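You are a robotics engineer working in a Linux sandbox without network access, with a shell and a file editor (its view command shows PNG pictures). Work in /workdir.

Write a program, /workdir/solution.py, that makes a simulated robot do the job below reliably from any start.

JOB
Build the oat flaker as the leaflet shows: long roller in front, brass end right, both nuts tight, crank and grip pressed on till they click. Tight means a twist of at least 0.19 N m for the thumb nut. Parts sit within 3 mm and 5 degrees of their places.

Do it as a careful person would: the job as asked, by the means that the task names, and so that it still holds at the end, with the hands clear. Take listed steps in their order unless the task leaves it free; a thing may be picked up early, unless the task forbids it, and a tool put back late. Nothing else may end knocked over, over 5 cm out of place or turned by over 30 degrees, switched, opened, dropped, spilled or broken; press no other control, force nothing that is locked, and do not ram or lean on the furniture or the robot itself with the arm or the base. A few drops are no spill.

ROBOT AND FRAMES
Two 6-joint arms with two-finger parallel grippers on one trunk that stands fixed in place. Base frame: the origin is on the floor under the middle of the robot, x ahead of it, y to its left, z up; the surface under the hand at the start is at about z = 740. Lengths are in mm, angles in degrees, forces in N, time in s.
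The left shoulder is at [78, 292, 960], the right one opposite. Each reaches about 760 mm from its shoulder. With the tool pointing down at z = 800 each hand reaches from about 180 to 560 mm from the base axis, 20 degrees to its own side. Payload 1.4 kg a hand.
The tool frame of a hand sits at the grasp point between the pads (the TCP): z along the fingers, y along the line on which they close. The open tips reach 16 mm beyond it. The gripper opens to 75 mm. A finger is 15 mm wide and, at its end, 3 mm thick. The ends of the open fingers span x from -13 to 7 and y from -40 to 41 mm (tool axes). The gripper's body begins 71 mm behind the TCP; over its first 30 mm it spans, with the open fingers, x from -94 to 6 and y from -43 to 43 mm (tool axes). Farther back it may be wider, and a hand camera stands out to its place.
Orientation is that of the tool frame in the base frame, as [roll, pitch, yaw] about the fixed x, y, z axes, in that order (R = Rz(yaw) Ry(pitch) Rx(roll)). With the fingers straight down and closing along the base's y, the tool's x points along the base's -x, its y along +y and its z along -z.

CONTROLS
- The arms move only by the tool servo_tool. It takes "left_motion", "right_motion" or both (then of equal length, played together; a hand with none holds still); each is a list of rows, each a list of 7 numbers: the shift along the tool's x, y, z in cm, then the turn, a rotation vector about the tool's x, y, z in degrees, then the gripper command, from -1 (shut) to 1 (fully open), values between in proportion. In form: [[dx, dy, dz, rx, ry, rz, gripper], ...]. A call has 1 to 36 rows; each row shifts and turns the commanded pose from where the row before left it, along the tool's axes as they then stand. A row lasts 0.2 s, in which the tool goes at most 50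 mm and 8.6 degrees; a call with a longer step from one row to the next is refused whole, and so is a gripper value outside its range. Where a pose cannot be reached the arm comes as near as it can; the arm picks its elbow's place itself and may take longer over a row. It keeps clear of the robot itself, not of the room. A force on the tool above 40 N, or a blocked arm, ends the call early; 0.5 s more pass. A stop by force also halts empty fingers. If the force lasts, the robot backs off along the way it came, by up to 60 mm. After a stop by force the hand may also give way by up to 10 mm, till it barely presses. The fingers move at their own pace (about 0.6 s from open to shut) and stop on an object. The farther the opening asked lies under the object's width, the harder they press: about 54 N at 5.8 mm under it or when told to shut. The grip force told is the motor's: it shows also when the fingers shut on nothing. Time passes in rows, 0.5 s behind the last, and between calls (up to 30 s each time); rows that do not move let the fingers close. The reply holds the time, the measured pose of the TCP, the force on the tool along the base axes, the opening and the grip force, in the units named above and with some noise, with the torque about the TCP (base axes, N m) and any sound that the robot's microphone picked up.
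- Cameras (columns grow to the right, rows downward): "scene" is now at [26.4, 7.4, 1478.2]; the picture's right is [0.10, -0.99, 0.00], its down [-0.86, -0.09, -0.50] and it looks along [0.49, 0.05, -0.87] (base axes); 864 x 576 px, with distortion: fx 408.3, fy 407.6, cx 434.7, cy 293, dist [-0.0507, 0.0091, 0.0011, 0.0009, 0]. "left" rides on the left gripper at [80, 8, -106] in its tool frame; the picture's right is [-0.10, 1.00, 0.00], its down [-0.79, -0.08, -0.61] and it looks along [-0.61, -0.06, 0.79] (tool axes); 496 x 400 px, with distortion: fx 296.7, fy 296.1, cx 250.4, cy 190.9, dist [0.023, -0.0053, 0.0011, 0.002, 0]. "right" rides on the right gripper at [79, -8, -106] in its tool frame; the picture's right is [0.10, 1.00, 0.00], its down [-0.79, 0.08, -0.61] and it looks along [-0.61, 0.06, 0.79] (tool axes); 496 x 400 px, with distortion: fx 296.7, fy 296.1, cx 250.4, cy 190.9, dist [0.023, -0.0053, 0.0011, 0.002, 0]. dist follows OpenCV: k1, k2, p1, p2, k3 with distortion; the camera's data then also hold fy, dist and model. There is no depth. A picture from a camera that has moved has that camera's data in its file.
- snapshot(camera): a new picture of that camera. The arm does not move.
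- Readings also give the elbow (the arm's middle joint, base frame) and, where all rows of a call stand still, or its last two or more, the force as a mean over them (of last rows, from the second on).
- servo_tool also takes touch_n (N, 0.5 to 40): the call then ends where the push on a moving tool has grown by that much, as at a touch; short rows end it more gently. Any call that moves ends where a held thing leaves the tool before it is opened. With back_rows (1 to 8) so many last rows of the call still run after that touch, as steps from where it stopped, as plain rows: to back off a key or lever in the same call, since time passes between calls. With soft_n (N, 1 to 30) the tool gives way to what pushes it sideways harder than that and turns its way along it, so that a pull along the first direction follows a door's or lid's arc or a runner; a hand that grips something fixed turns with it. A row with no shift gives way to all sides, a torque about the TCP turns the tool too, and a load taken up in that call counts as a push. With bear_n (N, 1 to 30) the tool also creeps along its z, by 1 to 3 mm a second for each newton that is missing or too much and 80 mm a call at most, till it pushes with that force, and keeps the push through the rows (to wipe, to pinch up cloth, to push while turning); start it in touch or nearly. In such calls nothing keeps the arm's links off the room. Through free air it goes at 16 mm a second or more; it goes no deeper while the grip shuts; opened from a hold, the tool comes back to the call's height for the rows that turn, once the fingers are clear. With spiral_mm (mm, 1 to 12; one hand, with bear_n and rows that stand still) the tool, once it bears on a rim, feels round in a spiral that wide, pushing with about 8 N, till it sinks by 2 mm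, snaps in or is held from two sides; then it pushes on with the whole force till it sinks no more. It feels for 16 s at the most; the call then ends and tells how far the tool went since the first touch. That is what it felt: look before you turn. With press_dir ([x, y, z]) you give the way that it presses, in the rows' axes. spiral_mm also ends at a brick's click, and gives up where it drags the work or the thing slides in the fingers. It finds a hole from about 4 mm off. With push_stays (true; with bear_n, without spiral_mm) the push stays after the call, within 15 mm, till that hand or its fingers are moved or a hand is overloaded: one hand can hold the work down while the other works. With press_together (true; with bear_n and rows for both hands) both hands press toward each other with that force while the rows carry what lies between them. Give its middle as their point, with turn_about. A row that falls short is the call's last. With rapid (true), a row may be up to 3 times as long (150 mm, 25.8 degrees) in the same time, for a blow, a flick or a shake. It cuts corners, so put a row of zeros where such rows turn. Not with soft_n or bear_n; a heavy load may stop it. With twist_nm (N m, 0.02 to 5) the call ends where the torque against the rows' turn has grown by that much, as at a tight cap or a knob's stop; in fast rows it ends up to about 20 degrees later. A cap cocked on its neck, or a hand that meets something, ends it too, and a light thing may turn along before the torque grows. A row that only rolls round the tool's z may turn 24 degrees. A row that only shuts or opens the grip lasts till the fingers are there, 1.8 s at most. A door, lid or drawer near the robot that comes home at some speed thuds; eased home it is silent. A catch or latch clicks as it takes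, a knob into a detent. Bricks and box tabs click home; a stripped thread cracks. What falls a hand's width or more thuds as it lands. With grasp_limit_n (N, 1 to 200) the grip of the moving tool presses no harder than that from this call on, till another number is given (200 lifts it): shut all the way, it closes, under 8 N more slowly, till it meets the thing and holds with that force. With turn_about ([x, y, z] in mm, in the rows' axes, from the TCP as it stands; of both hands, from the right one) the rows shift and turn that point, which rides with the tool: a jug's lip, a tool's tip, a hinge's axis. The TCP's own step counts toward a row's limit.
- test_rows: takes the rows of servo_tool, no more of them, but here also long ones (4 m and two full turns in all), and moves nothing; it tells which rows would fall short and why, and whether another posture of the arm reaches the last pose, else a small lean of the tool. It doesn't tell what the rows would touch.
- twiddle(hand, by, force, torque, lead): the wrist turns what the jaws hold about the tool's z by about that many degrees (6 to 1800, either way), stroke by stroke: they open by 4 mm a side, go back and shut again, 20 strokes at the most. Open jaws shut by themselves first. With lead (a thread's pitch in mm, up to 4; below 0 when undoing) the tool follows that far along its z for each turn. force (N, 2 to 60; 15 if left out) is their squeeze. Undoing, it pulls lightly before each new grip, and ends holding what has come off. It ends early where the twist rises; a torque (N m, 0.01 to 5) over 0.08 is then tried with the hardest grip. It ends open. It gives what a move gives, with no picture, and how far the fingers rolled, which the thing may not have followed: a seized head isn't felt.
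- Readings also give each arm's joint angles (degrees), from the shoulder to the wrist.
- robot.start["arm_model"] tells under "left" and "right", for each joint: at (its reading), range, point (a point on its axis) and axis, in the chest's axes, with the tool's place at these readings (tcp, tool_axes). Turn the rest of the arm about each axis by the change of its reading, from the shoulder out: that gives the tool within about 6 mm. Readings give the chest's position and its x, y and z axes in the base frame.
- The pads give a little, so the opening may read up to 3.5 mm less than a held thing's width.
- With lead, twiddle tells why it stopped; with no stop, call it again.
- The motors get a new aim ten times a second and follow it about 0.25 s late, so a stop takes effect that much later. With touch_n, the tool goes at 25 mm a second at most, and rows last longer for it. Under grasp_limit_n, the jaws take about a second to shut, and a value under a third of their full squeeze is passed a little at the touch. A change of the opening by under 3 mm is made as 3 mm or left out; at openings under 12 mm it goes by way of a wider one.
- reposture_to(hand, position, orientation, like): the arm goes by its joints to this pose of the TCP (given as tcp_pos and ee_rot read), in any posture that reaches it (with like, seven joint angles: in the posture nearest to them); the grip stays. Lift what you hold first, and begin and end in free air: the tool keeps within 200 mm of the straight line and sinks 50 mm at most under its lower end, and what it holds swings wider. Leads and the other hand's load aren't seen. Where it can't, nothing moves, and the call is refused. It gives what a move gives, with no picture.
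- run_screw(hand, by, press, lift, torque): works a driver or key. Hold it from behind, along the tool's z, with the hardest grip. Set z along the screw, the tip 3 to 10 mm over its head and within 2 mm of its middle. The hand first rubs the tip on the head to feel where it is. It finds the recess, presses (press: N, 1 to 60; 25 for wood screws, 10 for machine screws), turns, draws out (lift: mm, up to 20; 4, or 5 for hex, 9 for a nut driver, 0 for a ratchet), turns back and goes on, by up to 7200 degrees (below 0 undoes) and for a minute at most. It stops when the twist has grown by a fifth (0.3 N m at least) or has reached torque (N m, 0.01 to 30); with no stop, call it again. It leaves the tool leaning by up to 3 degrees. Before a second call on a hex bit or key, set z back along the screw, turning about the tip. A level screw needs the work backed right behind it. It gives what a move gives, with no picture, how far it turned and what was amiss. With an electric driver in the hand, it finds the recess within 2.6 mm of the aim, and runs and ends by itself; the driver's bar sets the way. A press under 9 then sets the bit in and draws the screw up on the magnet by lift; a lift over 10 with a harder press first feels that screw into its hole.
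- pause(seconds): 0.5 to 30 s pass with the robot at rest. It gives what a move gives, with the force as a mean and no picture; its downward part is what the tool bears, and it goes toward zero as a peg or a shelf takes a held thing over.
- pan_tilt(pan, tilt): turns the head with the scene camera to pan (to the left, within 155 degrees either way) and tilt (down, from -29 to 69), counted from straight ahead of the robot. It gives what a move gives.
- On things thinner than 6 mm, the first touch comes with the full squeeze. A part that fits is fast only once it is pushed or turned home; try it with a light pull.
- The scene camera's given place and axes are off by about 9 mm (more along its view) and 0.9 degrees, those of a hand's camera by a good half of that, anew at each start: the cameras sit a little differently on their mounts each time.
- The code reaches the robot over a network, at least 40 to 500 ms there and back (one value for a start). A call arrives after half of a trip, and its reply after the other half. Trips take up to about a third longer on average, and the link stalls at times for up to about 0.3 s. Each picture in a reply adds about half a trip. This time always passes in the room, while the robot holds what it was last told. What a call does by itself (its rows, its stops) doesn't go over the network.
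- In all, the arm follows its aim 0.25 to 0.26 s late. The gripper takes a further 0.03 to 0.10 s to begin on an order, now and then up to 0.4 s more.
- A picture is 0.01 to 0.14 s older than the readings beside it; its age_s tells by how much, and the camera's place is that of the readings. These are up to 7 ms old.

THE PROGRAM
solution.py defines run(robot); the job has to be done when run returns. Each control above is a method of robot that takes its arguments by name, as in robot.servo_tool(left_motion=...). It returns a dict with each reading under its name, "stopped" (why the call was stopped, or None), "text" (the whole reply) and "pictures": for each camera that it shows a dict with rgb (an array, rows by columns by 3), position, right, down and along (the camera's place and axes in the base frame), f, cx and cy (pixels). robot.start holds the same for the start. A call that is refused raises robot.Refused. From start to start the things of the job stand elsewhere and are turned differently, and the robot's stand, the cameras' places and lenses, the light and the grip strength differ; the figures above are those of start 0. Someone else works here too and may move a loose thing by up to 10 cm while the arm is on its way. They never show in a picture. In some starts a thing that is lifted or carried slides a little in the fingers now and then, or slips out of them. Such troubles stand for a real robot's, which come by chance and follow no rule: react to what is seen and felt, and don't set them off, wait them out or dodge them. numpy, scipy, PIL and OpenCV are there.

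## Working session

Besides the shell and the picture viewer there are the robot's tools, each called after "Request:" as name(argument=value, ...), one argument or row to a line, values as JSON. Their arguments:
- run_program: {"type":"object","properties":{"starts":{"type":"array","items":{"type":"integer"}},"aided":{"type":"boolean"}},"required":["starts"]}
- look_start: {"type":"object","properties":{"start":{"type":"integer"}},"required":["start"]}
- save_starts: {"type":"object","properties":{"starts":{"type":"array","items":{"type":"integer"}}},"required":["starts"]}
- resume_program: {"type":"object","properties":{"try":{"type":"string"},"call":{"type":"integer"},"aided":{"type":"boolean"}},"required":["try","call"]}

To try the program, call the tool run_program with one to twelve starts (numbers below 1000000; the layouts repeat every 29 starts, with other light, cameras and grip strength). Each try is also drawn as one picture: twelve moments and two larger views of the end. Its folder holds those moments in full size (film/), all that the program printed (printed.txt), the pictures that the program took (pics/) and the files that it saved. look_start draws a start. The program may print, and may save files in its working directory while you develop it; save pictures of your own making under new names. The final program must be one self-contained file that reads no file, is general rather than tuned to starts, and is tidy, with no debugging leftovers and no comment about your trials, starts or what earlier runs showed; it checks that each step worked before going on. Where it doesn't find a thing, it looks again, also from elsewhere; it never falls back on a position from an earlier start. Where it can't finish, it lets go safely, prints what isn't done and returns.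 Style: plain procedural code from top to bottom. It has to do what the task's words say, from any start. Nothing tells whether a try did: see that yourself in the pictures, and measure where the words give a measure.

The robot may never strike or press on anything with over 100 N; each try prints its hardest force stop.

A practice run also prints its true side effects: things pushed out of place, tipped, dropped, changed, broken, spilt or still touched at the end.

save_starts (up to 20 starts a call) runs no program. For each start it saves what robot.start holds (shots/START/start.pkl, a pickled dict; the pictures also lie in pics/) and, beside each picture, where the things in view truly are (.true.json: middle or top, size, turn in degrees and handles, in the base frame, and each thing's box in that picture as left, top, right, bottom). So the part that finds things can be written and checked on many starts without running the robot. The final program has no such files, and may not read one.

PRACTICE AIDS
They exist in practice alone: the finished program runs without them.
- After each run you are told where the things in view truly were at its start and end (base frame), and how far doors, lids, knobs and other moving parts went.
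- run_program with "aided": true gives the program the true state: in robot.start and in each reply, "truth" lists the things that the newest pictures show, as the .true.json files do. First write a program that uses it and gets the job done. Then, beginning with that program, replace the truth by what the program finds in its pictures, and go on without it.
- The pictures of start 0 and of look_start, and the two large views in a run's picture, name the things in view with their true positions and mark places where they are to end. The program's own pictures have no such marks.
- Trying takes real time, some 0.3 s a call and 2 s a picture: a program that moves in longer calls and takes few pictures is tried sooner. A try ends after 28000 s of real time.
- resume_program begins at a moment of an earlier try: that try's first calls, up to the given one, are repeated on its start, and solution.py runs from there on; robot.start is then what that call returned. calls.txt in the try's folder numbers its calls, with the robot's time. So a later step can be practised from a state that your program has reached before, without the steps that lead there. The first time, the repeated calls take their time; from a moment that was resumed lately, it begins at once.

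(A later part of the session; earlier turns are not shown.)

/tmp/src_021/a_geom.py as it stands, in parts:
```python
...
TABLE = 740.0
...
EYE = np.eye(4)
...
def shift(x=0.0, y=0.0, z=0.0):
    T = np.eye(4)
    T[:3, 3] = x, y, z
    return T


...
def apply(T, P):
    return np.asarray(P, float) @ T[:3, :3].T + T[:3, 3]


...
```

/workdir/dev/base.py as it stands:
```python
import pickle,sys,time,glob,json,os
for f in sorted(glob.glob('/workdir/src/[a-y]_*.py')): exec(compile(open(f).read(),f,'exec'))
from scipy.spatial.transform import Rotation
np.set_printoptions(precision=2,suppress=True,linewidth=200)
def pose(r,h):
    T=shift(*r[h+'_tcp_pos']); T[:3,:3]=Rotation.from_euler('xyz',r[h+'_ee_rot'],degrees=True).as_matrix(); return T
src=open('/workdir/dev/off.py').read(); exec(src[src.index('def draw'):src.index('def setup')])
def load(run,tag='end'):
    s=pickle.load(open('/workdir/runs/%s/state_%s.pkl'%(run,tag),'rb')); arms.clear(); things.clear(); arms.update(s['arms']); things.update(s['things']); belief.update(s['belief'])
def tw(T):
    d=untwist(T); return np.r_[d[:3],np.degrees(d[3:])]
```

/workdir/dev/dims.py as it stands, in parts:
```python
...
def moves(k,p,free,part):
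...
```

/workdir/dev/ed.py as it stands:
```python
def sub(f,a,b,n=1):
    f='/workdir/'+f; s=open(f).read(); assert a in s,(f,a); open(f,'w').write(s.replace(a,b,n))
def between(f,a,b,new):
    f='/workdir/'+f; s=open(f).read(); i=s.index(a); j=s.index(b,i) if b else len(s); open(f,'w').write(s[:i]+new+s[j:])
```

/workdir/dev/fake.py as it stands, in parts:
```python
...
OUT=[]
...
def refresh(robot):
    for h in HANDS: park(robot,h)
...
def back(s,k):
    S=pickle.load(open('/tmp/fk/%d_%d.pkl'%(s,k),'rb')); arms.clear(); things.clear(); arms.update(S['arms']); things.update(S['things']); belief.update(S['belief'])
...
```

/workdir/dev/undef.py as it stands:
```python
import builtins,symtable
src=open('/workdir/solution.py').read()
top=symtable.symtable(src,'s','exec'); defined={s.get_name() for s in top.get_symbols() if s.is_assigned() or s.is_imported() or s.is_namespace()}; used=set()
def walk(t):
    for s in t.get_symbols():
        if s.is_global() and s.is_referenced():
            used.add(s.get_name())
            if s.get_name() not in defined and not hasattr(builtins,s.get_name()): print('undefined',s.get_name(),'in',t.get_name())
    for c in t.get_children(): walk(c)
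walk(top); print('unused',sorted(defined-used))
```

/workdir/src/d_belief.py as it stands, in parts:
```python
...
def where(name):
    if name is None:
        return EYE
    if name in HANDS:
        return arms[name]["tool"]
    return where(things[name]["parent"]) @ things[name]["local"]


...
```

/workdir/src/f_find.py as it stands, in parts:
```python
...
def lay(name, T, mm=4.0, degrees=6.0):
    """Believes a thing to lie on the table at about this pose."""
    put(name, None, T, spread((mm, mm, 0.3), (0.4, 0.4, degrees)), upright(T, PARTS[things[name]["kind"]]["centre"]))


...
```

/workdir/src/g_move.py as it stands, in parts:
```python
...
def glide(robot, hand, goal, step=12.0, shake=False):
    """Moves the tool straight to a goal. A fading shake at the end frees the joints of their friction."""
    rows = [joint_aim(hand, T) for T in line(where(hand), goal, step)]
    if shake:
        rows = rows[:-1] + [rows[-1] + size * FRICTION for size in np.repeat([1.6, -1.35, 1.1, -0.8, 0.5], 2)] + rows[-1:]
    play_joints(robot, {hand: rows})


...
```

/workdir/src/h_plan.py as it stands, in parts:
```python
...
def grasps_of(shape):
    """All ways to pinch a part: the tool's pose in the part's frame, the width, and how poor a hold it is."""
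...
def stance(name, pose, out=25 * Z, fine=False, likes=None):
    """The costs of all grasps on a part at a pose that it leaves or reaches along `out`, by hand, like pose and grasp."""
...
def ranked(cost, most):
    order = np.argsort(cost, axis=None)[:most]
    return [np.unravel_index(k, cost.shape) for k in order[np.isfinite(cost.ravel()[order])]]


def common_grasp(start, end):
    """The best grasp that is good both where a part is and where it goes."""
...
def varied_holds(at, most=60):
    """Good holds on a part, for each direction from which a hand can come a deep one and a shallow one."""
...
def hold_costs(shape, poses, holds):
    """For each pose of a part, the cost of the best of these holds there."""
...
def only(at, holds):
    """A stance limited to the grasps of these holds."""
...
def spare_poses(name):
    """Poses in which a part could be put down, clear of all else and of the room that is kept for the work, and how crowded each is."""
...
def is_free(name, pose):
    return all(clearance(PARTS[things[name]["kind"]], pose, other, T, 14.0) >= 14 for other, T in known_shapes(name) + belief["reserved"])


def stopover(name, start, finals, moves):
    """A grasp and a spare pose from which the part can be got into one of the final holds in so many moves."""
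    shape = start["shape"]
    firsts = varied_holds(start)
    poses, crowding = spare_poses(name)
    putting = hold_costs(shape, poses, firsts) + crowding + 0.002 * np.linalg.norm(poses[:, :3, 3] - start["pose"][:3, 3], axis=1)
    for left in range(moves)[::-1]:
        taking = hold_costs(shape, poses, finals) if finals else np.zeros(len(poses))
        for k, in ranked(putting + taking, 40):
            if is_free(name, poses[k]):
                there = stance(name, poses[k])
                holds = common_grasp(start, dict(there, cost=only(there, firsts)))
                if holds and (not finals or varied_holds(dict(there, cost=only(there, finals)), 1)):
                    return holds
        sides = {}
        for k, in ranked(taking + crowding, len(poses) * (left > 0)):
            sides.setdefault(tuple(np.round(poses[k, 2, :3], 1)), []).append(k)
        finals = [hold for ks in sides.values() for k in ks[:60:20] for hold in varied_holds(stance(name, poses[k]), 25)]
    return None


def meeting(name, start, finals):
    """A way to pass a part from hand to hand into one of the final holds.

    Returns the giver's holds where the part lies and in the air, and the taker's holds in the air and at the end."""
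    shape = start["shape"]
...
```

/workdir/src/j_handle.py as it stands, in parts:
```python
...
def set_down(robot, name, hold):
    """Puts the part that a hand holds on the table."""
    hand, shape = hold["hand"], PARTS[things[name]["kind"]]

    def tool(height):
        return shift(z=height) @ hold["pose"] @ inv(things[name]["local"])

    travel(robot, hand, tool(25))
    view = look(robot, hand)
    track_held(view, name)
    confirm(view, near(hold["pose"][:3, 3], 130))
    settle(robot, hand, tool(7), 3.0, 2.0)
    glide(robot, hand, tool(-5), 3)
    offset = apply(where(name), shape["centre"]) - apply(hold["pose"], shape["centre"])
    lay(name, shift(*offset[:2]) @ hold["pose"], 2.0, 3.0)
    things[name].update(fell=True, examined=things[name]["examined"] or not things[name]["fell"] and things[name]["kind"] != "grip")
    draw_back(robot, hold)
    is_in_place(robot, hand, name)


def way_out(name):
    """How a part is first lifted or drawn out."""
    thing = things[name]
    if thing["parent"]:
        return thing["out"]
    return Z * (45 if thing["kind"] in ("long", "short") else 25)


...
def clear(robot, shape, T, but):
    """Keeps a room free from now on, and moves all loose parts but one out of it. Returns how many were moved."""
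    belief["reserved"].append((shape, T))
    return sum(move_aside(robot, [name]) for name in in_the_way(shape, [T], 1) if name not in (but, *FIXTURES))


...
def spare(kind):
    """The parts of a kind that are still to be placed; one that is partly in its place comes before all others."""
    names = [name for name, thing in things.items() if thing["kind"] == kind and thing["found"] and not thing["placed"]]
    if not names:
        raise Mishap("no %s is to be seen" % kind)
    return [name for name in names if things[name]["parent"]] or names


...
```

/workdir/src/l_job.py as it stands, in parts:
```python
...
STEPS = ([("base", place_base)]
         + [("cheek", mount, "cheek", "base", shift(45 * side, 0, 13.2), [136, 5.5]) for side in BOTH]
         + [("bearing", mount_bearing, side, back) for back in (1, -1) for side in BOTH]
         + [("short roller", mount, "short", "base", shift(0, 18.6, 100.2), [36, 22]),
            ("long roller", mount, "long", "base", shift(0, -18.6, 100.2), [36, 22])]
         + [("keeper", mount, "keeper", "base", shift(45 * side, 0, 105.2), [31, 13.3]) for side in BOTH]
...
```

```bash
cd /workdir && cat dev/wrap.py dev/build.py dev/mc.py dev/all.sh dev/fake.py dev/fake2.py dev/trace.txt dev/lg.sh
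```

```text
# ================= dev wrapper (not part of the final program)
import pickle, time, traceback, base64, zlib, os
np.set_printoptions(precision=1, suppress=True, linewidth=250)
DEV = dict(depth=0, calls=0, view=None, t=0.0, f=None, truth=None)
def log(*a):
    if DEV["f"] is None: DEV["f"] = open("log.txt", "w")
    print("%4d %5.0f %s%s" % (DEV["calls"], DEV["t"], " " * DEV["depth"], " ".join(map(str, a))), file=DEV["f"], flush=True)
def tw(T):
    d = untwist(T); return np.r_[d[:3], np.degrees(d[3:])]
def flush_view():
    v = DEV["view"]
    if v is None: return
    DEV["view"] = None
    try:
        back = inv(camera_of(v))
        rec = dict(call=v["call"], snap=DEV["snaps"], rides=v["rides"], mount=v["mount"], cam=camera_of(v), truth=v["truth"], lens={k: v[k] for k in ("f", "fy", "cx", "cy", "dist")},
                   things={n: (t["kind"], back @ where(n), t["parent"]) for n, t in things.items() if t["found"]},
                   width={h: arms[h]["width"] for h in HANDS}, tool={h: where(h) for h in HANDS}, reading={h: arms[h]["reading"] for h in HANDS})
        with open("looks.pkl", "ab") as f: pickle.dump(rec, f)
    except Exception: traceback.print_exc()
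class Spy:
    def __init__(s, r): s.r = r; s.start = r.start; s.Refused = r.Refused
    def __getattr__(s, k):
        f = getattr(s.r, k)
        def g(**kw):
            flush_view()
            out = f(**kw); DEV["calls"] += 1; DEV["snaps"] = DEV.get("snaps", 0) + (k == "snapshot"); DEV["t"] = out.get("time_s", DEV["t"]); DEV["truth"] = out.get("truth")
            if k not in ("snapshot", "servo_tool") or out.get("stopped") or "out of reach" in out["text"] or out.get("heard"):
                log("CALL", k, {a: b for a, b in kw.items() if "motion" not in a}, "|", " ".join(l for l in out["text"].split("\n") if not l.startswith(("left_", "right_", "chest", "head", "time_s")))[:700])
            if k != "snapshot":
                with open("calls.pkl", "ab") as f2: pickle.dump((DEV["calls"], k, kw, {a: b for a, b in out.items() if a not in ("pictures", "truth")}, {h: arms[h]["aim"] for h in arms}), f2)
            return out
        return g
def short(a):
    if isinstance(a, Spy): return ""
    if isinstance(a, dict) and "rgb" in a: return ""
    if isinstance(a, dict) and "side" in a: return "[%s side%d h%d]" % (a["hand"], a["side"], a["height"])
    if isinstance(a, dict) and "opening" in a: return "[%s g%d open%.0f cost%.1f way%s]" % (a["hand"], a.get("g", -1), a["opening"], a.get("cost", 0), np.round(a["way"]))
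    if isinstance(a, dict) and "host" in a: return "<%s>" % a["name"]
    if isinstance(a, dict) and "merit" in a: return "q%.2f c%.2f m%.2f" % (a["quality"], a.get("colour", 0), a["merit"])
    if isinstance(a, dict): return str({k: round(float(v), 2) for k, v in a.items()}) if all(np.isscalar(v) and not isinstance(v, str) for v in a.values()) else "{..}"
    if isinstance(a, np.ndarray) and a.ndim == 1 and a.size > 3: return "%.0f..%.0f" % (a[0], a[-1])
    if isinstance(a, list) and len(a) > 6 and np.isscalar(a[0]): return "%.0f*%d" % (a[0], len(a))
    if isinstance(a, np.ndarray): return str(np.round(a[:3, 3])) if a.shape == (4, 4) else str(np.round(a)) if a.size < 4 else ""
    if isinstance(a, (list, tuple, set)): return "(" + ",".join(short(x) for x in list(a)[:4]) + ")"
    return "%.1f" % a if isinstance(a, float) else str(a)
def fit_state(fit):
    T = inv(where(fit["host"]) @ fit["local"]) @ where(fit["name"]); R = fit["local"][:3, :3]; d = tw(T); a = arms[fit["hand"]]
    return "off %s rot %s F %s" % (R @ d[:3], R @ d[3:], np.round(a["force"]))
def trace(name, enter=True):
    f = globals().get(name)
    if f is None: return
    def g(*a, **kw):
        t0 = time.process_time(); args = " ".join(filter(None, map(short, a)))
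        if enter: log(name, args); DEV["depth"] += 1
        try: out = f(*a, **kw)
        finally: DEV["depth"] -= enter
        dt = time.process_time() - t0
        fit = [x for x in a if isinstance(x, dict) and "host" in x and things[x["name"]]["parent"] in HANDS]
        if not enter or out is not None or fit: log(name, args if not enter else "", "->", short(out) if out is not None else "", fit_state(fit[0]) if fit else "", "(%.0fs)" % dt if dt > 2 else "")
        return out
    globals()[name] = g
for _n in "survey refresh hunt take set_down move_aside fetch insert let_go check_seated".split() + EXTRA_TRACE: trace(_n)
for _n in "search travel push inspect common_grasp stopover set_opening".split() + EXTRA_LEAF: trace(_n, False)
_look, _track, _confirm = look, track, confirm
def look(robot, camera):
    v = _look(robot, camera); v["call"] = DEV["calls"]; v["truth"] = DEV["truth"]; DEV["view"] = v; return v
def track(view, name, mover, *a, **kw):
    b = inv(camera_of(view)) @ where(name); out = _track(view, name, mover, *a, **kw)
    log("track", name, out, " ".join(DEV.get("j", [])[-2:]), "moved", tw(inv(b) @ inv(camera_of(view)) @ where(name))); return out
_judged = judged
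def judged(*a, **kw):
    f = _judged(*a, **kw); DEV["j"] = DEV.get("j", [])[-1:] + ["m%.2f/q%.2f/L%d/s%.0f" % (f["merit"], f["quality"], f["length"], f.get("strain", 0))]; return f
def confirm(view, names, *a, **kw):
    out = _confirm(view, names, *a, **kw)
    if out: log("confirm", " ".join("%s:%.2f" % (n.replace(" ", ""), m) for n, m in out.items()))
    return out
def after_tight(robot, hand): pass
def save_state(tag):
    pickle.dump(dict(arms=arms, things=things, belief=belief, calls=DEV["calls"]), open("state_%s.pkl" % tag, "wb"))
def load_state(robot):
    s = pickle.loads(zlib.decompress(base64.b85decode(STATE)))
    arms.update(s["arms"]); things.update(s["things"]); belief.update(s["belief"]); DEV["calls"] = s["calls"]; belief.setdefault("clicked", False)
    for a in arms.values(): a.setdefault("exit", None); a.setdefault("trail", np.zeros(6))
    for t in things.values(): t.setdefault("vouched", False)
_run, _begin, _survey = run, begin, survey
def _marked(k, step):
    def g(robot, *a):
        if not FIRST <= k <= LAST: return
        log("==== STEP", k, STEPS[k][0]); t0 = time.time()
        try: step(robot, *a)
        except Exception as e:
            if not isinstance(e, (Mishap, robot.Refused)): log(traceback.format_exc()); print(traceback.format_exc()[-300:])
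            log("MISHAP", e); DEV["mis", k] = DEV.get(("mis", k), 0) + 1
            if DEV["mis", k] > (int(MOST) if "did not click" not in str(e) else 0):
                if k < 9: raise RuntimeError("too many mishaps: %s" % e)
                log("==== SKIPPED", k); print("skipped", k)
                if k == 14 and things["crank"]["parent"]: things["crank"]["placed"] = True
                return
            raise Mishap(str(e))
        log("==== DONE", k, "%.0fs" % (time.time() - t0)); save_state("%02d" % (k + 1)); DEV["done"] = k
    return g
def run(robot):
    global begin, survey, STEPS
    robot = Spy(robot); t0 = time.time()
    if STATE: begin, survey = load_state, lambda robot: None
    else:
        def survey(robot): _survey(robot); save_state("00")
    ALL = [(s[0], _marked(k, s[1]), *s[2:]) for k, s in enumerate(STEPS)]
    names = STEPS
    class Part(list):
        def __iter__(s): return iter(ALL[FIRST:LAST + 1])
    STEPS = Part(names)
    try: (AFTER or _run)(robot)
    except Exception:
        log(traceback.format_exc()); print(traceback.format_exc()[-500:])
    flush_view(); save_state("end")
    print("last step done", DEV.get("done"), "calls", DEV["calls"], "real %.0f cpu %.0f sim %.0f" % (time.time() - t0, time.process_time(), DEV["t"]))
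# build.py final | build.py dev [last] | build.py resume RUN FIRST [last] ; env AFTER=file defines AFTER(robot)
import sys,glob,os,pickle,zlib,base64
code=''.join(open(f).read() for f in sorted(glob.glob('/workdir/src/[a-y]_*.py')))
if sys.argv[1]!='final':
    state,first,last=None,0,99
    if sys.argv[1]=='resume':
        tag=sys.argv[3]; raw=open('/workdir/runs/%s/state_%s.pkl'%(sys.argv[2],tag if not tag.isdigit() else '%02d'%int(tag)),'rb').read(); state=base64.b85encode(zlib.compress(raw)); first=int(tag) if tag.isdigit() else 0
        print('resume at call',pickle.loads(raw)['calls']); last=int(sys.argv[4]) if len(sys.argv)>4 else 99
    elif len(sys.argv)>2: last=int(sys.argv[2])
    code+=('\nSTATE=%r\nFIRST,LAST=%d,%d\nAFTER=None\nMOST='+os.environ.get('MOST','6')+'\nEXTRA_TRACE=%r\nEXTRA_LEAF=%r\n')%(state,first,last,open('/workdir/dev/trace.txt').readline().split(),open('/workdir/dev/trace.txt').readlines()[1].split())+open('/workdir/dev/wrap.py').read()
    if os.environ.get('AFTER'): code+=open(os.environ['AFTER']).read()
compile(code,'solution.py','exec'); open('/workdir/solution.py','w').write(code)
# mc.py seed n step:kind ... : dry run of a step after its part was dropped in some way
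__name__='x'; exec(open('/workdir/dev/fake.py').read())
rng=np.random.default_rng(int(sys.argv[1]))
for a in sys.argv[3:]:
    k,kind=a.split(':')[:2]; k=int(k); sh=PARTS[kind]; rests=list(sh['rests'])
    if kind in('nut','grip'): rests.append(resting(sh,Z if kind=='nut' else X))
    if kind in('long','short'): rests=rests[1:]
    for r,rest in enumerate(rests):
        if len(a.split(':'))>2 and str(r) not in a.split(':')[2]: continue
        res=[]
        for i in range(int(sys.argv[2])):
            s=int(rng.integers(29))
            if not os.path.exists('/tmp/fk/%d_%d.pkl'%(s,k)): continue
            back(s,k)
            for t in things.values(): t.setdefault('examined',False)
            name=spare(kind)[0]
            for n in spare(kind)[1:]: things[n]['found']=False
            mode='obh'[i%3] if sh['radius']<40 else 'oh'[i%2]
            p0=middle_of(name); b=where('base')[:3,3]
            for j in range(3000):
                c=dict(o=p0+rng.normal(size=3)*40,b=b+rng.uniform(-80,80,3),h=b+rng.uniform(-190,190,3))[mode]
                T=shift(c[0],c[1],TABLE+18.8*(mode=='b'))@turn(2,rng.uniform(0,360))@rest
                if mode=='b' and (np.abs(apply(inv(where('base')),[*c[:2],0])[:2])>(84,64)).any(): continue
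                if c[0]>290 and all(clearance(sh,T,o,U,3)>=(0 if o is PARTS['base'] and mode=='b' else 2) for o,U in known_shapes(name)): break
            else: continue
            lay(name,T,.5,.5); things[name].update(fell=True,examined=False); OUT.clear(); t0=time.time(); keep('/tmp/fk/mc.pkl'); st=open('/tmp/fk/mc.pkl','rb').read()
            try: refresh(None); STEPS[k][1](None,*STEPS[k][2:]); res.append('%s%s/%.0f'%(mode,''.join(o[0] for o in OUT if o[0] in '~H'),time.time()-t0))
            except Mishap as e:
                idn=100+len(glob.glob('/tmp/fk/1??_*.pkl')); open('/tmp/fk/%d_%d.pkl'%(idn,k),'wb').write(st); res.append('%sFAIL[%d:%d %s]'%(mode,idn,k,str(e)[:9]))
        print(a,'rest',r,' '.join(res),flush=True)
cd /workdir; export OMP_NUM_THREADS=1 OPENBLAS_NUM_THREADS=1
python3 dev/fake.py $(seq 0 2 28) > /tmp/a.txt 2>&1 & python3 dev/fake.py $(seq 1 2 28) > /tmp/b.txt 2>&1; wait; cat /tmp/a.txt /tmp/b.txt
# offline dry run of the planning: kinematic robot, no pictures.  fake.py layouts...
exec(open('/workdir/dev/base.py').read())
import traceback
sys.path.insert(0,'/workdir/dev'); from lay import layout
KIND={'flaker base':'base','flaker cheek':'cheek','bearing keeper':'keeper','bronze bearing':'bearing','short roller':'short','long roller':'long','flaker deck':'deck','flaker hopper':'hopper','flaker hopper lid':'lid','flake box':'box','thumb nut':'nut'}
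OUT=[]
def setup(s):
    arms.clear(); things.clear(); belief.update(cov=np.zeros((0,0)),white={},phantoms=[],reserved=[],clicked=False)
    f='/workdir/dev/states/%d.pkl'%s
    for h in HANDS:
        arms[h]=dict(error=ARM_USUAL.copy(),block=new_block(ARM_SPREAD),reading=PARKED[h],aim=PARKED[h],opening=75.,width=75.,holds=None,span=0.,exit=None,trail=np.zeros(6),force=np.zeros(3),torque=np.zeros(3)); note_reading(h,PARKED[h])
    add_thing('scene',None)
    for kind,count in STOCK.items():
        for k in range(count): add_thing(kind if count==1 else '%s %d'%(kind,k+1),kind)
    def place(kind,T):
        n=[n for n in missing() if things[n]['kind']==kind]
        if n: lay(n[0],T,.5,.5); things[n[0]]['found']=True
    if os.path.exists(f):
        for n,t in pickle.load(open(f,'rb'))['things'].items():
            if t['found']: place(t['kind'],t['local'])
    else:
        for x in layout(s):
            k=KIND.get(x['name'])
            if k:
                T=turn(2,x['yaw']+(90 if k in('long','short') else 0))@PARTS[k]['rests'][0]; c=apply(T,PARTS[k]['mid']); place(k,shift(x['centre'][0]-c[0],x['centre'][1]-c[1],TABLE)@T)
        m=(middle_of('short')+apply(where('long'),(0,0,0)))/2; place('rack',shift(m[0],m[1],TABLE)@turn(2,heading(where('short')[:3,0])))
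        b=where('base')[:3,3]; place('leaflet',shift(b[0]+180,b[1],TABLE)@turn(2,-90))
        rng=np.random.default_rng(s)
        for n in missing():
            k=things[n]['kind']
            if k:
                for _ in range(999):
                    T=shift(rng.uniform(320,480),rng.uniform(-350,100),TABLE)@turn(2,rng.uniform(0,360))@PARTS[k]['rests'][rng.integers(PARTS[k]['usual']) if k=='grip' else 0]
                    if all(clearance(PARTS[k],T,o,U,30)>=30 for o,U in known_shapes(n)): place(k,T); break
    note_bench()
def play(robot,paths,**kw):
    for h,p in paths.items():
        T=p[-1].copy(); u,_,v=np.linalg.svd(T[:3,:3]); T[:3,:3]=u@v; arms[h]['aim']=T; note_reading(h,T); arms[h]['width']=max(arms[h]['opening'],arms[h]['span'],5.7)
    return dict(text='',stopped=None)
look=lambda *a:None
track_loose=track_held=inspect=is_in_place=lambda *a:True
confirm=lambda *a:None
def refresh(robot):
    for h in HANDS: park(robot,h)
def find_among(view,name,host,poses,sd):
    put(name,host,poses[0],spread(.3,.3)); return True
settle=lambda robot,hand,goal,*a,**k: glide(robot,hand,goal)
def insert(robot,fit):
    travel(robot,fit['hand'],tool_over(fit,fit['gates'][0]+22)); glide(robot,fit['hand'],tool_over(fit,5 if things[fit['name']]['kind']=='nut' else 0)); T=where(fit['hand'])
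    OUT.append('%s%d'%(fit['hand'][0],np.degrees(np.arccos(min(1,-T[2,2]))))); belief['clicked']=False
_take,_aside,_slide,_so=take,move_aside,plan_slide,set_opening
W={}
def take(robot,name,hold,out,*a):
    if a: OUT.append('H')
    W[hold['hand']]=grasps_of(PARTS[things[name]['kind']])['width'][hold['g']]; _take(robot,name,hold,out,*a); W.clear()
def set_opening(robot,hand,o,*a):
    _so(robot,hand,o,*a)
    if o==0 and hand in W: arms[hand]['width']=W[hand]
_sd=set_down
def set_down(robot,name,hold): OUT.append('~'+name[:4]+'%d'%grasps_of(PARTS[things[name]['kind']])['fault'][hold['g']]); _sd(robot,name,hold)
def plan_slide(path,*a):
    g,c=_slide(path,*a); OUT.append('S%d/%d(%s)'%(c,len(path),','.join("%d@%d"%(x["height"],np.degrees(np.arccos(-x["axes"][2,2]))) for x in g))); return g,c
if os.path.exists('/workdir/dev/fake2.py'): exec(open('/workdir/dev/fake2.py').read())
def keep(f): pickle.dump(dict(arms=arms,things=things,belief=belief),open(f,'wb'))
def back(s,k):
    S=pickle.load(open('/tmp/fk/%d_%d.pkl'%(s,k),'rb')); arms.clear(); things.clear(); arms.update(S['arms']); things.update(S['things']); belief.update(S['belief'])
os.makedirs('/tmp/fk',exist_ok=True)
if __name__=='__main__':
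  for s in map(int,sys.argv[1:]):
    setup(s); OUT.clear(); t0=time.time(); worst=0; first=int(os.environ.get('F',0))
    if first:
        if not os.path.exists('/tmp/fk/%d_%d.pkl'%(s,first)): continue
        back(s,first)
    for k,(label,step,*d) in list(enumerate(STEPS))[first:int(os.environ.get('N',99))]:
        t1=time.time(); keep('/tmp/fk/%d_%d.pkl'%(s,k))
        try: refresh(None); step(None,*d); worst=max(worst,time.time()-t1)
        except Mishap as e: OUT.append('\n   FAIL %d %s: %s'%(k,label,e)); keep('/tmp/fk/%d_99.pkl'%s); break
    print(s,'%.0fs/%.0f'%(time.time()-t0,worst),' '.join(OUT),flush=True)
log=lambda *a:None
bearing_on=lambda hand,T,*a:joint_aim(hand,T)
track=lambda *a:True
def examine(robot,name):
    p=middle_of(name); h=nearest_hand(p); park(robot,OTHER[h]); look_at(robot,h,p,150+1.5*PARTS[things[name]['kind']]['radius'],0); things[name]['examined']=True; OUT.append('E')
after_tight=lambda *a:None
def find_swing(robot):
    look_at(robot, "right", apply(where("base"), (105, -5, 75)), 240, 35); put('crank','long',shift(86),spread(.3,.3))
_rd,_ns,_pc,_pp=run_down,nut_stroke,press_home,press_pose
TW=[0]
def twist_felt(hand): TW[0]+=.2; return TW[0]
def run_down(robot,name,seat):
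    W.update(left=24,right=24); TW[0]=0; h=_rd(robot,name,seat); W.clear(); return h
def nut_stroke(name,seat):
    h,g=_ns(name,seat); OUT.append('N%s%d'%(h[0],len(g)*6)); return h,g
def press_pose(hand,name,point,way):
    T=_pp(hand,name,point,way); OUT.append('P%s%d/%.2f'%(hand[0],np.degrees(np.arccos(min(1,T[:3,2]@way))),np.linalg.norm(lead_for(hand,T,point,way)[3:]))); return T
def press_home(robot,*a): _pc(robot,*a); belief['clicked']=True
look_at slide_base recover put_away slide_in slide_on line_up slip_on find_swing start_box clear reach_for run_down press_home touch uncover is_in_place examine hand_over haul
tie_in plan_slide lead find_among meeting
# lg.sh RUN FROM TO [extra filter] : compact log between calls
awk -v a=$2 -v b=$3 '$1+0>=a && $1+0<=b' /workdir/runs/$1/log.txt | grep -v "confirm\|common_grasp\|stopover\|track .*True\|check_place\|hunt\|refresh\|recover\|set_opening\|travel\|enter  ->\|slide_home\|insert\|fetch\|let_go\|check_seated\|  enter <${4:+\\|$4}" | sed 's/<[a-z]* *[0-9]*>//; s/  */ /g; s/\[ /[/g; s/ -> / /' | cut -c1-${W:-150}
```

```bash
cd /workdir && export OMP_NUM_THREADS=1 OPENBLAS_NUM_THREADS=1 && python3 dev/undef.py; ls /tmp/fk | grep '^1[0-9][0-9]_' | tr '\n' ' '; cat > /tmp/d1.py <<'E'
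__name__='x'; exec(open('/workdir/dev/fake.py').read())
for idn in (104,110):
    back(idn,6)
    name=spare('bearing')[0]
    print(idn,name,np.round(where(name),1))
    start=stance(name,where(name),way_out(name))
    g=grasps_of(start['shape'])
    t=time.time(); H=varied_holds(start); print(len(H),time.time()-t)
    import collections
    print(collections.Counter((h['hand'],g['fault'][h['g']],g['width'][h['g']]) for h in H))
    for h in H[:10]: print(h['hand'],np.round(g['pose'][h['g']][:3,1:4].T,2).tolist(),g['fault'][h['g']])
E
python3 /tmp/d1.py
```

```text
unused ['_begin', 'finger_shape', 'mount_bearing', 'os', 'screw_nut']
100_10.pkl 101_14.pkl 102_14.pkl 103_14.pkl 104_6.pkl 105_6.pkl 106_6.pkl 107_6.pkl 108_6.pkl 109_6.pkl 110_6.pkl 111_6.pkl 112_6.pkl 113_6.pkl 114_6.pkl 115_6.pkl 104 bearing 2 [[   0.     0.5    0.9  348.6]
 [   0.     0.9   -0.5 -124.5]
 [  -1.     0.     0.   752.6]
 [   0.     0.     0.     1. ]]
58 0.4942586421966553
Counter({('right', np.float64(2.0), np.float64(22.1)): 22, ('right', np.float64(2.0), np.float64(30.0)): 14, ('left', np.float64(2.0), np.float64(30.0)): 12, ('left', np.float64(2.0), np.float64(22.1)): 10})
right [[0.0, 1.0, 0.0], [1.0, 0.0, 0.0], [-7.0, 0.0, 13.5]] 2.0
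right [[0.0, -1.0, 0.0], [-1.0, 0.0, 0.0], [7.0, 0.0, 13.5]] 2.0
right [[0.0, 0.0, -1.0], [1.0, 0.0, 0.0], [-7.0, -1.5, 15.0]] 2.0
right [[0.0, 0.0, -1.0], [-1.0, -0.0, 0.0], [7.0, 1.5, 15.0]] 2.0
right [[0.0, -1.0, 0.0], [-0.97, 0.0, 0.26], [6.37, 0.0, 11.74]] 2.0
right [[0.0, 1.0, 0.0], [0.97, 0.0, 0.26], [-6.37, 0.0, 11.74]] 2.0
right [[0.0, 0.0, -1.0], [0.97, 0.26, 0.0], [-6.37, -3.26, 15.0]] 2.0
right [[0.0, 0.0, -1.0], [-0.97, -0.26, 0.0], [6.37, 3.26, 15.0]] 2.0
left [[0.0, -1.0, 0.0], [-0.87, 0.0, 0.5], [5.31, 0.0, 10.2]] 2.0
left [[0.0, 1.0, 0.0], [0.87, 0.0, 0.5], [-5.31, 0.0, 10.2]] 2.0
110 bearing 2 [[  0.3   1.    0.  489.1]
 [  1.   -0.3   0.  374.8]
 [  0.    0.   -1.  770. ]
 [  0.    0.    0.    1. ]]
60 0.3589804172515869
Counter({('left', np.float64(4.0), np.float64(33.0)): 28, ('left', np.float64(0.0), np.float64(25.2)): 16, ('left', np.float64(2.0), np.float64(22.1)): 16})
left [[-1.0, 0.0, 0.0], [0.0, -0.26, 0.97], [0.0, 3.26, 8.63]] 0.0
left [[1.0, 0.0, 0.0], [0.0, 0.26, 0.97], [0.0, -3.26, 8.63]] 0.0
left [[1.0, 0.0, 0.0], [0.0, 0.5, 0.87], [0.0, -4.8, 9.69]] 0.0
left [[-1.0, 0.0, 0.0], [0.0, -0.5, 0.87], [0.0, 4.8, 9.69]] 0.0
left [[-1.0, 0.0, 0.0], [0.0, -0.0, 1.0], [0.0, 1.5, 8.0]] 0.0
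left [[1.0, 0.0, 0.0], [0.0, 0.0, 1.0], [0.0, -1.5, 8.0]] 0.0
left [[1.0, 0.0, 0.0], [0.0, 0.26, 0.97], [0.0, -2.88, 2.31]] 0.0
left [[-1.0, 0.0, 0.0], [0.0, -0.26, 0.97], [0.0, 2.88, 2.31]] 0.0
left [[-1.0, 0.0, 0.0], [0.0, -0.5, 0.87], [0.0, 6.07, 3.49]] 0.0
left [[1.0, 0.0, 0.0], [0.0, 0.5, 0.87], [0.0, -6.07, 3.49]] 0.0
```

```bash
cd /workdir && export OMP_NUM_THREADS=1 OPENBLAS_NUM_THREADS=1 && cat > /tmp/d1.py <<'E'
__name__='x'; exec(open('/workdir/dev/fake.py').read())
_st=stopover
def stopover(name,start,finals,moves):
    t=time.time(); r=_st(name,start,finals,moves); print('stopover',name,len(finals),moves,r is not None,'%.0fs'%(time.time()-t), np.round(r[1]['pose'][2,:3],1) if r else '', grasps_of(start['shape'])['fault'][r[0]['g']] if r else ''); return r
_me=meeting
def meeting(*a):
    t=time.time(); r=_me(*a); print('meeting',r is not None,'%.0fs'%(time.time()-t)); return r
for a in sys.argv[1:]:
    idn,k=map(int,a.split(':'))
    back(idn,k); OUT.clear()
    try: refresh(None); STEPS[k][1](None,*STEPS[k][2:]); print('ok',OUT)
    except Mishap as e: print('FAIL',e,OUT); traceback.print_exc(limit=-3)
E
timeout 500 python3 /tmp/d1.py 104:6 110:6
```

```text
stopover bearing 2 44 1 False 1s  
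meeting False 1s
stopover bearing 2 44 3 False 5s  
stopover box 0 1 True 1s [0. 0. 1.] 0.0
stopover nut 2 0 1 True 1s [0. 0. 1.] 0.0
stopover bearing 2 44 1 False 1s  
meeting False 1s
stopover bearing 2 44 3 False 4s  
stopover bearing 2 0 1 True 1s [1. 0. 0.] 2.0
stopover bearing 2 44 1 False 1s  
meeting False 2s
stopover bearing 2 44 3 False 4s  
stopover bearing 2 0 1 True 1s [-1.  0.  0.] 2.0
stopover bearing 2 44 1 False 1s  
meeting False 1s
stopover bearing 2 44 3 False 4s  
stopover bearing 2 0 1 True 1s [-1.  0.  0.] 2.0
stopover bearing 2 44 1 False 1s  
meeting False 1s
stopover bearing 2 44 3 False 4s  
stopover bearing 2 0 1 True 1s [-1.  0.  0.] 2.0
stopover bearing 2 44 1 False 1s  
meeting False 2s
stopover bearing 2 44 3 False 4s  
stopover bearing 2 0 1 True 1s [-1.  0.  0.] 2.0
FAIL no bearing can be held as needed ['E', '~box0', '~nut 0', '~bear2', '~bear2', '~bear2', '~bear2', '~bear2']
stopover bearing 2 44 1 False 1s  
meeting False 1s
stopover bearing 2 44 3 False 4s  
stopover long 0 1 True 1s [0. 0. 1.] 0.0
stopover short 0 1 True 1s [ 0.  0. -1.] 0.0
stopover keeper 1 0 1 True 1s [0. 0. 1.] 0.0
stopover keeper 2 0 1 True 1s [0. 0. 1.] 0.0
stopover nut 2 0 1 True 1s [0. 0. 1.] 0.0
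stopover bearing 2 44 1 False 1s  
meeting False 1s
stopover bearing 2 44 3 False 4s  
stopover bearing 2 0 1 True 1s [ 0.  0. -1.] 0.0
stopover bearing 2 44 1 False 1s  
meeting False 1s
stopover bearing 2 44 3 False 3s  
stopover bearing 2 0 1 True 1s [ 0.  0. -1.] 0.0
stopover bearing 2 44 1 False 1s  
meeting False 1s
stopover bearing 2 44 3 False 3s  
stopover bearing 2 0 1 True 1s [ 0.  0. -1.] 0.0
stopover bearing 2 44 1 False 1s  
meeting False 1s
stopover bearing 2 44 3 False 3s  
stopover bearing 2 0 1 True 0s [ 0.  0. -1.] 0.0
stopover bearing 2 44 1 False 1s  
meeting False 1s
stopover bearing 2 44 3 False 4s  
stopover bearing 2 0 1 True 1s [ 0.  0. -1.] 0.0
FAIL no bearing can be held as needed ['E', '~long0', '~shor0', '~keep0', '~keep0', '~nut 0', '~bear0', '~bear0', '~bear0', '~bear0', '~bear0']Traceback (most recent call last):
  File "/workdir/src/l_job.py", line 15, in mount
    fit = fetch_for(robot, kind, host, seat, gates)
  File "/workdir/src/j_handle.py", line 267, in fetch_for
    name, hold = fetch(robot, kind, where(host) @ seat, where(host)[:3, :3] @ out * (gates[0] + 22), **wishes)
                 ~~~~~^^^^^^^^^^^^^^^^^^^^^^^^^^^^^^^^^^^^^^^^^^^^^^^^^^^^^^^^^^^^^^^^^^^^^^^^^^^^^^^^^^^^^^^^
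  File "/workdir/src/j_handle.py", line 254, in fetch
    raise Mishap("no %s can be held as needed" % kind)
x.Mishap: no bearing can be held as needed
Traceback (most recent call last):
  File "/workdir/src/l_job.py", line 15, in mount
    fit = fetch_for(robot, kind, host, seat, gates)
  File "/workdir/src/j_handle.py", line 267, in fetch_for
    name, hold = fetch(robot, kind, where(host) @ seat, where(host)[:3, :3] @ out * (gates[0] + 22), **wishes)
                 ~~~~~^^^^^^^^^^^^^^^^^^^^^^^^^^^^^^^^^^^^^^^^^^^^^^^^^^^^^^^^^^^^^^^^^^^^^^^^^^^^^^^^^^^^^^^^
  File "/workdir/src/j_handle.py", line 254, in fetch
    raise Mishap("no %s can be held as needed" % kind)
x.Mishap: no bearing can be held as needed
```

```bash
cd /workdir && export OMP_NUM_THREADS=1 OPENBLAS_NUM_THREADS=1 && cat > /tmp/d2.py <<'E'
__name__='x'; exec(open('/workdir/dev/fake.py').read())
idn,k=map(int,sys.argv[1].split(':')); kind=sys.argv[2]
back(idn,k)
name=spare(kind)[0]
start=stance(name,where(name),way_out(name)); sh=start['shape']; g=grasps_of(sh)
H=varied_holds(start)
poses,crowding=spare_poses(name)
sides=np.round(poses[:,2,:3],1)
for h in H:
    c=hold_costs(sh,poses,[h]); ok=set(map(tuple,sides[np.isfinite(c)].tolist()))
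    print(h['hand'][0],h['g']%5,np.round(g['pose'][h['g']][:3,:3].T,2).tolist(),g['fault'][h['g']],ok)
E
python3 /tmp/d2.py 104:6 bearing | sort | cut -c1-170 | awk 'NR%2==0' | head -40; cat dev/ed.py
```

```text
l 1 [[-0.26, -0.97, 0.0], [0.0, 0.0, -1.0], [0.97, -0.26, 0.0]] 2.0 {(-1.0, 0.0, 0.0)}
l 1 [[-0.26, 0.0, -0.97], [0.0, -1.0, 0.0], [-0.97, 0.0, 0.26]] 2.0 {(-1.0, 0.0, 0.0)}
l 1 [[0.0, -1.0, 0.0], [0.0, 0.0, -1.0], [1.0, 0.0, 0.0]] 2.0 {(-1.0, 0.0, 0.0)}
l 1 [[0.26, 0.97, 0.0], [0.0, 0.0, -1.0], [-0.97, 0.26, 0.0]] 2.0 {(-1.0, 0.0, 0.0)}
l 1 [[0.5, 0.0, -0.87], [0.0, 1.0, 0.0], [0.87, 0.0, 0.5]] 2.0 {(-1.0, 0.0, 0.0)}
l 2 [[-0.26, -0.97, 0.0], [0.0, 0.0, -1.0], [0.97, -0.26, 0.0]] 2.0 {(-1.0, 0.0, 0.0)}
l 2 [[-0.26, 0.0, -0.97], [0.0, -1.0, 0.0], [-0.97, 0.0, 0.26]] 2.0 {(-1.0, 0.0, 0.0)}
l 2 [[-0.71, 0.0, -0.71], [0.0, -1.0, 0.0], [-0.71, 0.0, 0.71]] 2.0 {(-1.0, 0.0, 0.0)}
l 2 [[0.26, 0.0, -0.97], [0.0, 1.0, 0.0], [0.97, 0.0, 0.26]] 2.0 {(-1.0, 0.0, 0.0)}
l 2 [[0.26, 0.97, 0.0], [0.0, 0.0, 1.0], [0.97, -0.26, 0.0]] 2.0 {(-1.0, 0.0, 0.0)}
l 2 [[0.71, 0.0, -0.71], [0.0, 1.0, 0.0], [0.71, 0.0, 0.71]] 2.0 {(-1.0, 0.0, 0.0)}
r 1 [[-0.0, 1.0, 0.0], [0.0, 0.0, -1.0], [-1.0, -0.0, 0.0]] 2.0 {(-1.0, 0.0, 0.0)}
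r 1 [[-0.26, 0.0, 0.97], [0.0, -1.0, 0.0], [0.97, 0.0, 0.26]] 2.0 {(-1.0, 0.0, 0.0)}
r 1 [[-0.5, 0.0, -0.87], [0.0, -1.0, 0.0], [-0.87, 0.0, 0.5]] 2.0 {(-1.0, 0.0, 0.0)}
r 1 [[-0.5, 0.87, 0.0], [0.0, 0.0, -1.0], [-0.87, -0.5, 0.0]] 2.0 {(-1.0, 0.0, 0.0)}
r 1 [[0.0, 0.0, -1.0], [0.0, 1.0, 0.0], [1.0, 0.0, 0.0]] 2.0 {(-1.0, 0.0, 0.0)}
r 1 [[0.26, 0.0, -0.97], [0.0, 1.0, 0.0], [0.97, 0.0, 0.26]] 2.0 {(-1.0, 0.0, 0.0)}
r 1 [[0.5, -0.87, 0.0], [0.0, 0.0, -1.0], [0.87, 0.5, 0.0]] 2.0 {(-1.0, 0.0, 0.0)}
r 1 [[0.5, 0.0, 0.87], [0.0, 1.0, 0.0], [-0.87, 0.0, 0.5]] 2.0 {(-1.0, 0.0, 0.0)}
r 2 [[-0.0, 1.0, 0.0], [0.0, 0.0, -1.0], [-1.0, -0.0, 0.0]] 2.0 {(-1.0, 0.0, 0.0)}
r 2 [[-0.26, 0.0, 0.97], [0.0, -1.0, 0.0], [0.97, 0.0, 0.26]] 2.0 {(-1.0, 0.0, 0.0)}
r 2 [[-0.5, 0.0, -0.87], [0.0, -1.0, 0.0], [-0.87, 0.0, 0.5]] 2.0 {(-1.0, 0.0, 0.0)}
r 2 [[-0.5, 0.87, 0.0], [0.0, 0.0, -1.0], [-0.87, -0.5, 0.0]] 2.0 {(-1.0, 0.0, 0.0)}
r 2 [[-0.71, 0.71, 0.0], [0.0, 0.0, -1.0], [-0.71, -0.71, 0.0]] 2.0 {(-1.0, 0.0, 0.0)}
r 2 [[0.0, 0.0, -1.0], [0.0, 1.0, 0.0], [1.0, 0.0, 0.0]] 2.0 {(-1.0, 0.0, 0.0)}
r 2 [[0.26, 0.0, -0.97], [0.0, 1.0, 0.0], [0.97, 0.0, 0.26]] 2.0 {(-1.0, 0.0, 0.0)}
r 2 [[0.5, -0.87, 0.0], [0.0, 0.0, -1.0], [0.87, 0.5, 0.0]] 2.0 {(-1.0, 0.0, 0.0)}
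r 2 [[0.5, 0.0, 0.87], [0.0, 1.0, 0.0], [-0.87, 0.0, 0.5]] 2.0 {(-1.0, 0.0, 0.0)}
r 2 [[0.71, 0.0, -0.71], [0.0, 1.0, 0.0], [0.71, 0.0, 0.71]] 2.0 {(-1.0, 0.0, 0.0)}
def sub(f,a,b,n=1):
    f='/workdir/'+f; s=open(f).read(); assert a in s,(f,a); open(f,'w').write(s.replace(a,b,n))
def between(f,a,b,new):
    f='/workdir/'+f; s=open(f).read(); i=s.index(a); j=s.index(b,i) if b else len(s); open(f,'w').write(s[:i]+new+s[j:])
```

```bash
cd /workdir && export OMP_NUM_THREADS=1 OPENBLAS_NUM_THREADS=1 && cat > /tmp/e.py <<'E'
exec(open('/workdir/dev/ed.py').read())
between('src/h_plan.py','def stopover(','def meeting(','''def stopover(name, start, finals, moves):
    """A grasp and a spare pose from which the part can be got into one of the final holds in so many moves.

    Where the hand cannot go low enough to set it down, it is let go just over the table."""
    shape, firsts, over = start["shape"], varied_holds(start), shift(z=7)
    poses, crowding = spare_poses(name)
    crowding += 0.002 * np.linalg.norm(poses[:, :3, 3] - start["pose"][:3, 3], axis=1)
    puttings = [(lift, hold_costs(shape, lift @ poses, firsts) + crowding) for lift in (EYE, over)]
    for left in range(moves)[::-1]:
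        taking = hold_costs(shape, poses, finals) if finals else np.zeros(len(poses))
        for lift, putting in puttings:
            for k, in ranked(putting + taking, 40):
                there = is_free(name, poses[k]) and stance(name, lift @ poses[k])
                holds = there and common_grasp(start, dict(there, cost=only(there, firsts)))
                there = holds and stance(name, poses[k])
                if holds and (not finals or varied_holds(dict(there, cost=only(there, finals)), 1)):
                    return holds
        sides = {}
        for k, in ranked(taking + crowding, len(poses) * (left > 0)):
            sides.setdefault(tuple(np.round(poses[k, 2, :3], 1)), []).append(k)
        finals = [hold for ks in sides.values() for k in ks[:60:20] for hold in varied_holds(stance(name, over @ poses[k]))]
    return None


''')
sub('src/j_handle.py','''    glide(robot, hand, tool(-5), 3)
    offset = apply(where(name), shape["centre"]) - apply(hold["pose"], shape["centre"])
    lay(name, shift(*offset[:2]) @ hold["pose"], 2.0, 3.0)
''','''    short = apply(hold["pose"], shape["points"])[:, 2].min() - TABLE
    glide(robot, hand, tool(-2 if short > 1 else -5), 3)
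    offset = apply(where(name), shape["centre"]) - apply(hold["pose"], shape["centre"])
    lay(name, shift(*offset[:2], -short) @ hold["pose"], 2.0, 3.0)
''')
E
python3 /tmp/e.py; timeout 550 python3 /tmp/d1.py 104:6 110:6 101:14 102:14 103:14 2>&1 | grep -v "^ \|Trace"
```

```text
x.Mishap: no bearing can be held as needed
x.Mishap: no crank can be held as needed
x.Mishap: no crank can be held as needed
x.Mishap: no crank can be held as needed
stopover bearing 2 44 1 False 1s  
meeting False 1s
stopover bearing 2 44 3 True 10s [1. 0. 0.] 2.0
stopover bearing 2 44 1 True 1s [0. 0. 1.] 2.0
ok ['E', '~bear2', '~bear2', 'r15']
stopover bearing 2 44 1 False 1s  
meeting False 1s
stopover bearing 2 44 3 True 5s [ 0.  0. -1.] 0.0
stopover bearing 2 44 1 False 2s  
meeting False 1s
stopover bearing 2 44 3 True 6s [ 0.  0. -1.] 0.0
stopover bearing 2 44 1 False 2s  
meeting False 1s
stopover bearing 2 44 3 True 6s [ 0.  0. -1.] 0.0
stopover bearing 2 44 1 False 2s  
meeting False 2s
stopover bearing 2 44 3 True 6s [ 0.  0. -1.] 0.0
stopover bearing 2 44 1 False 1s  
meeting False 1s
stopover bearing 2 44 3 True 6s [ 0.  0. -1.] 0.0
stopover bearing 2 44 1 False 1s  
meeting False 1s
stopover bearing 2 44 3 True 6s [ 0.  0. -1.] 0.0
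FAIL no bearing can be held as needed ['E', '~bear0', '~bear0', '~bear0', '~bear0', '~bear0', '~bear0']
stopover lid 0 1 True 1s [0. 0. 1.] 0.0
stopover crank 35 1 False 0s  
meeting False 1s
stopover crank 35 3 False 2s  
stopover box 0 1 True 1s [0. 0. 1.] 0.0
stopover hopper 0 1 True 0s [0. 0. 1.] 0.0
stopover crank 35 1 False 0s  
meeting False 1s
stopover crank 35 3 False 1s  
stopover crank 0 1 False 0s  
FAIL no crank can be held as needed ['~lid0', 'E', '~box0', '~hopp0']
stopover box 0 1 True 1s [0. 0. 1.] 0.0
stopover grip 0 1 True 3s [1. 0. 0.] 0.0
stopover crank 35 1 False 0s  
meeting False 1s
stopover crank 35 3 False 2s  
stopover crank 0 1 False 0s  
FAIL no crank can be held as needed ['~box0', '~grip0', 'E']
stopover box 0 1 True 1s [0. 0. 1.] 0.0
stopover crank 36 1 False 0s  
meeting False 1s
stopover crank 36 3 False 2s  
stopover crank 0 1 False 0s  
FAIL no crank can be held as needed ['~box0', 'E']
```

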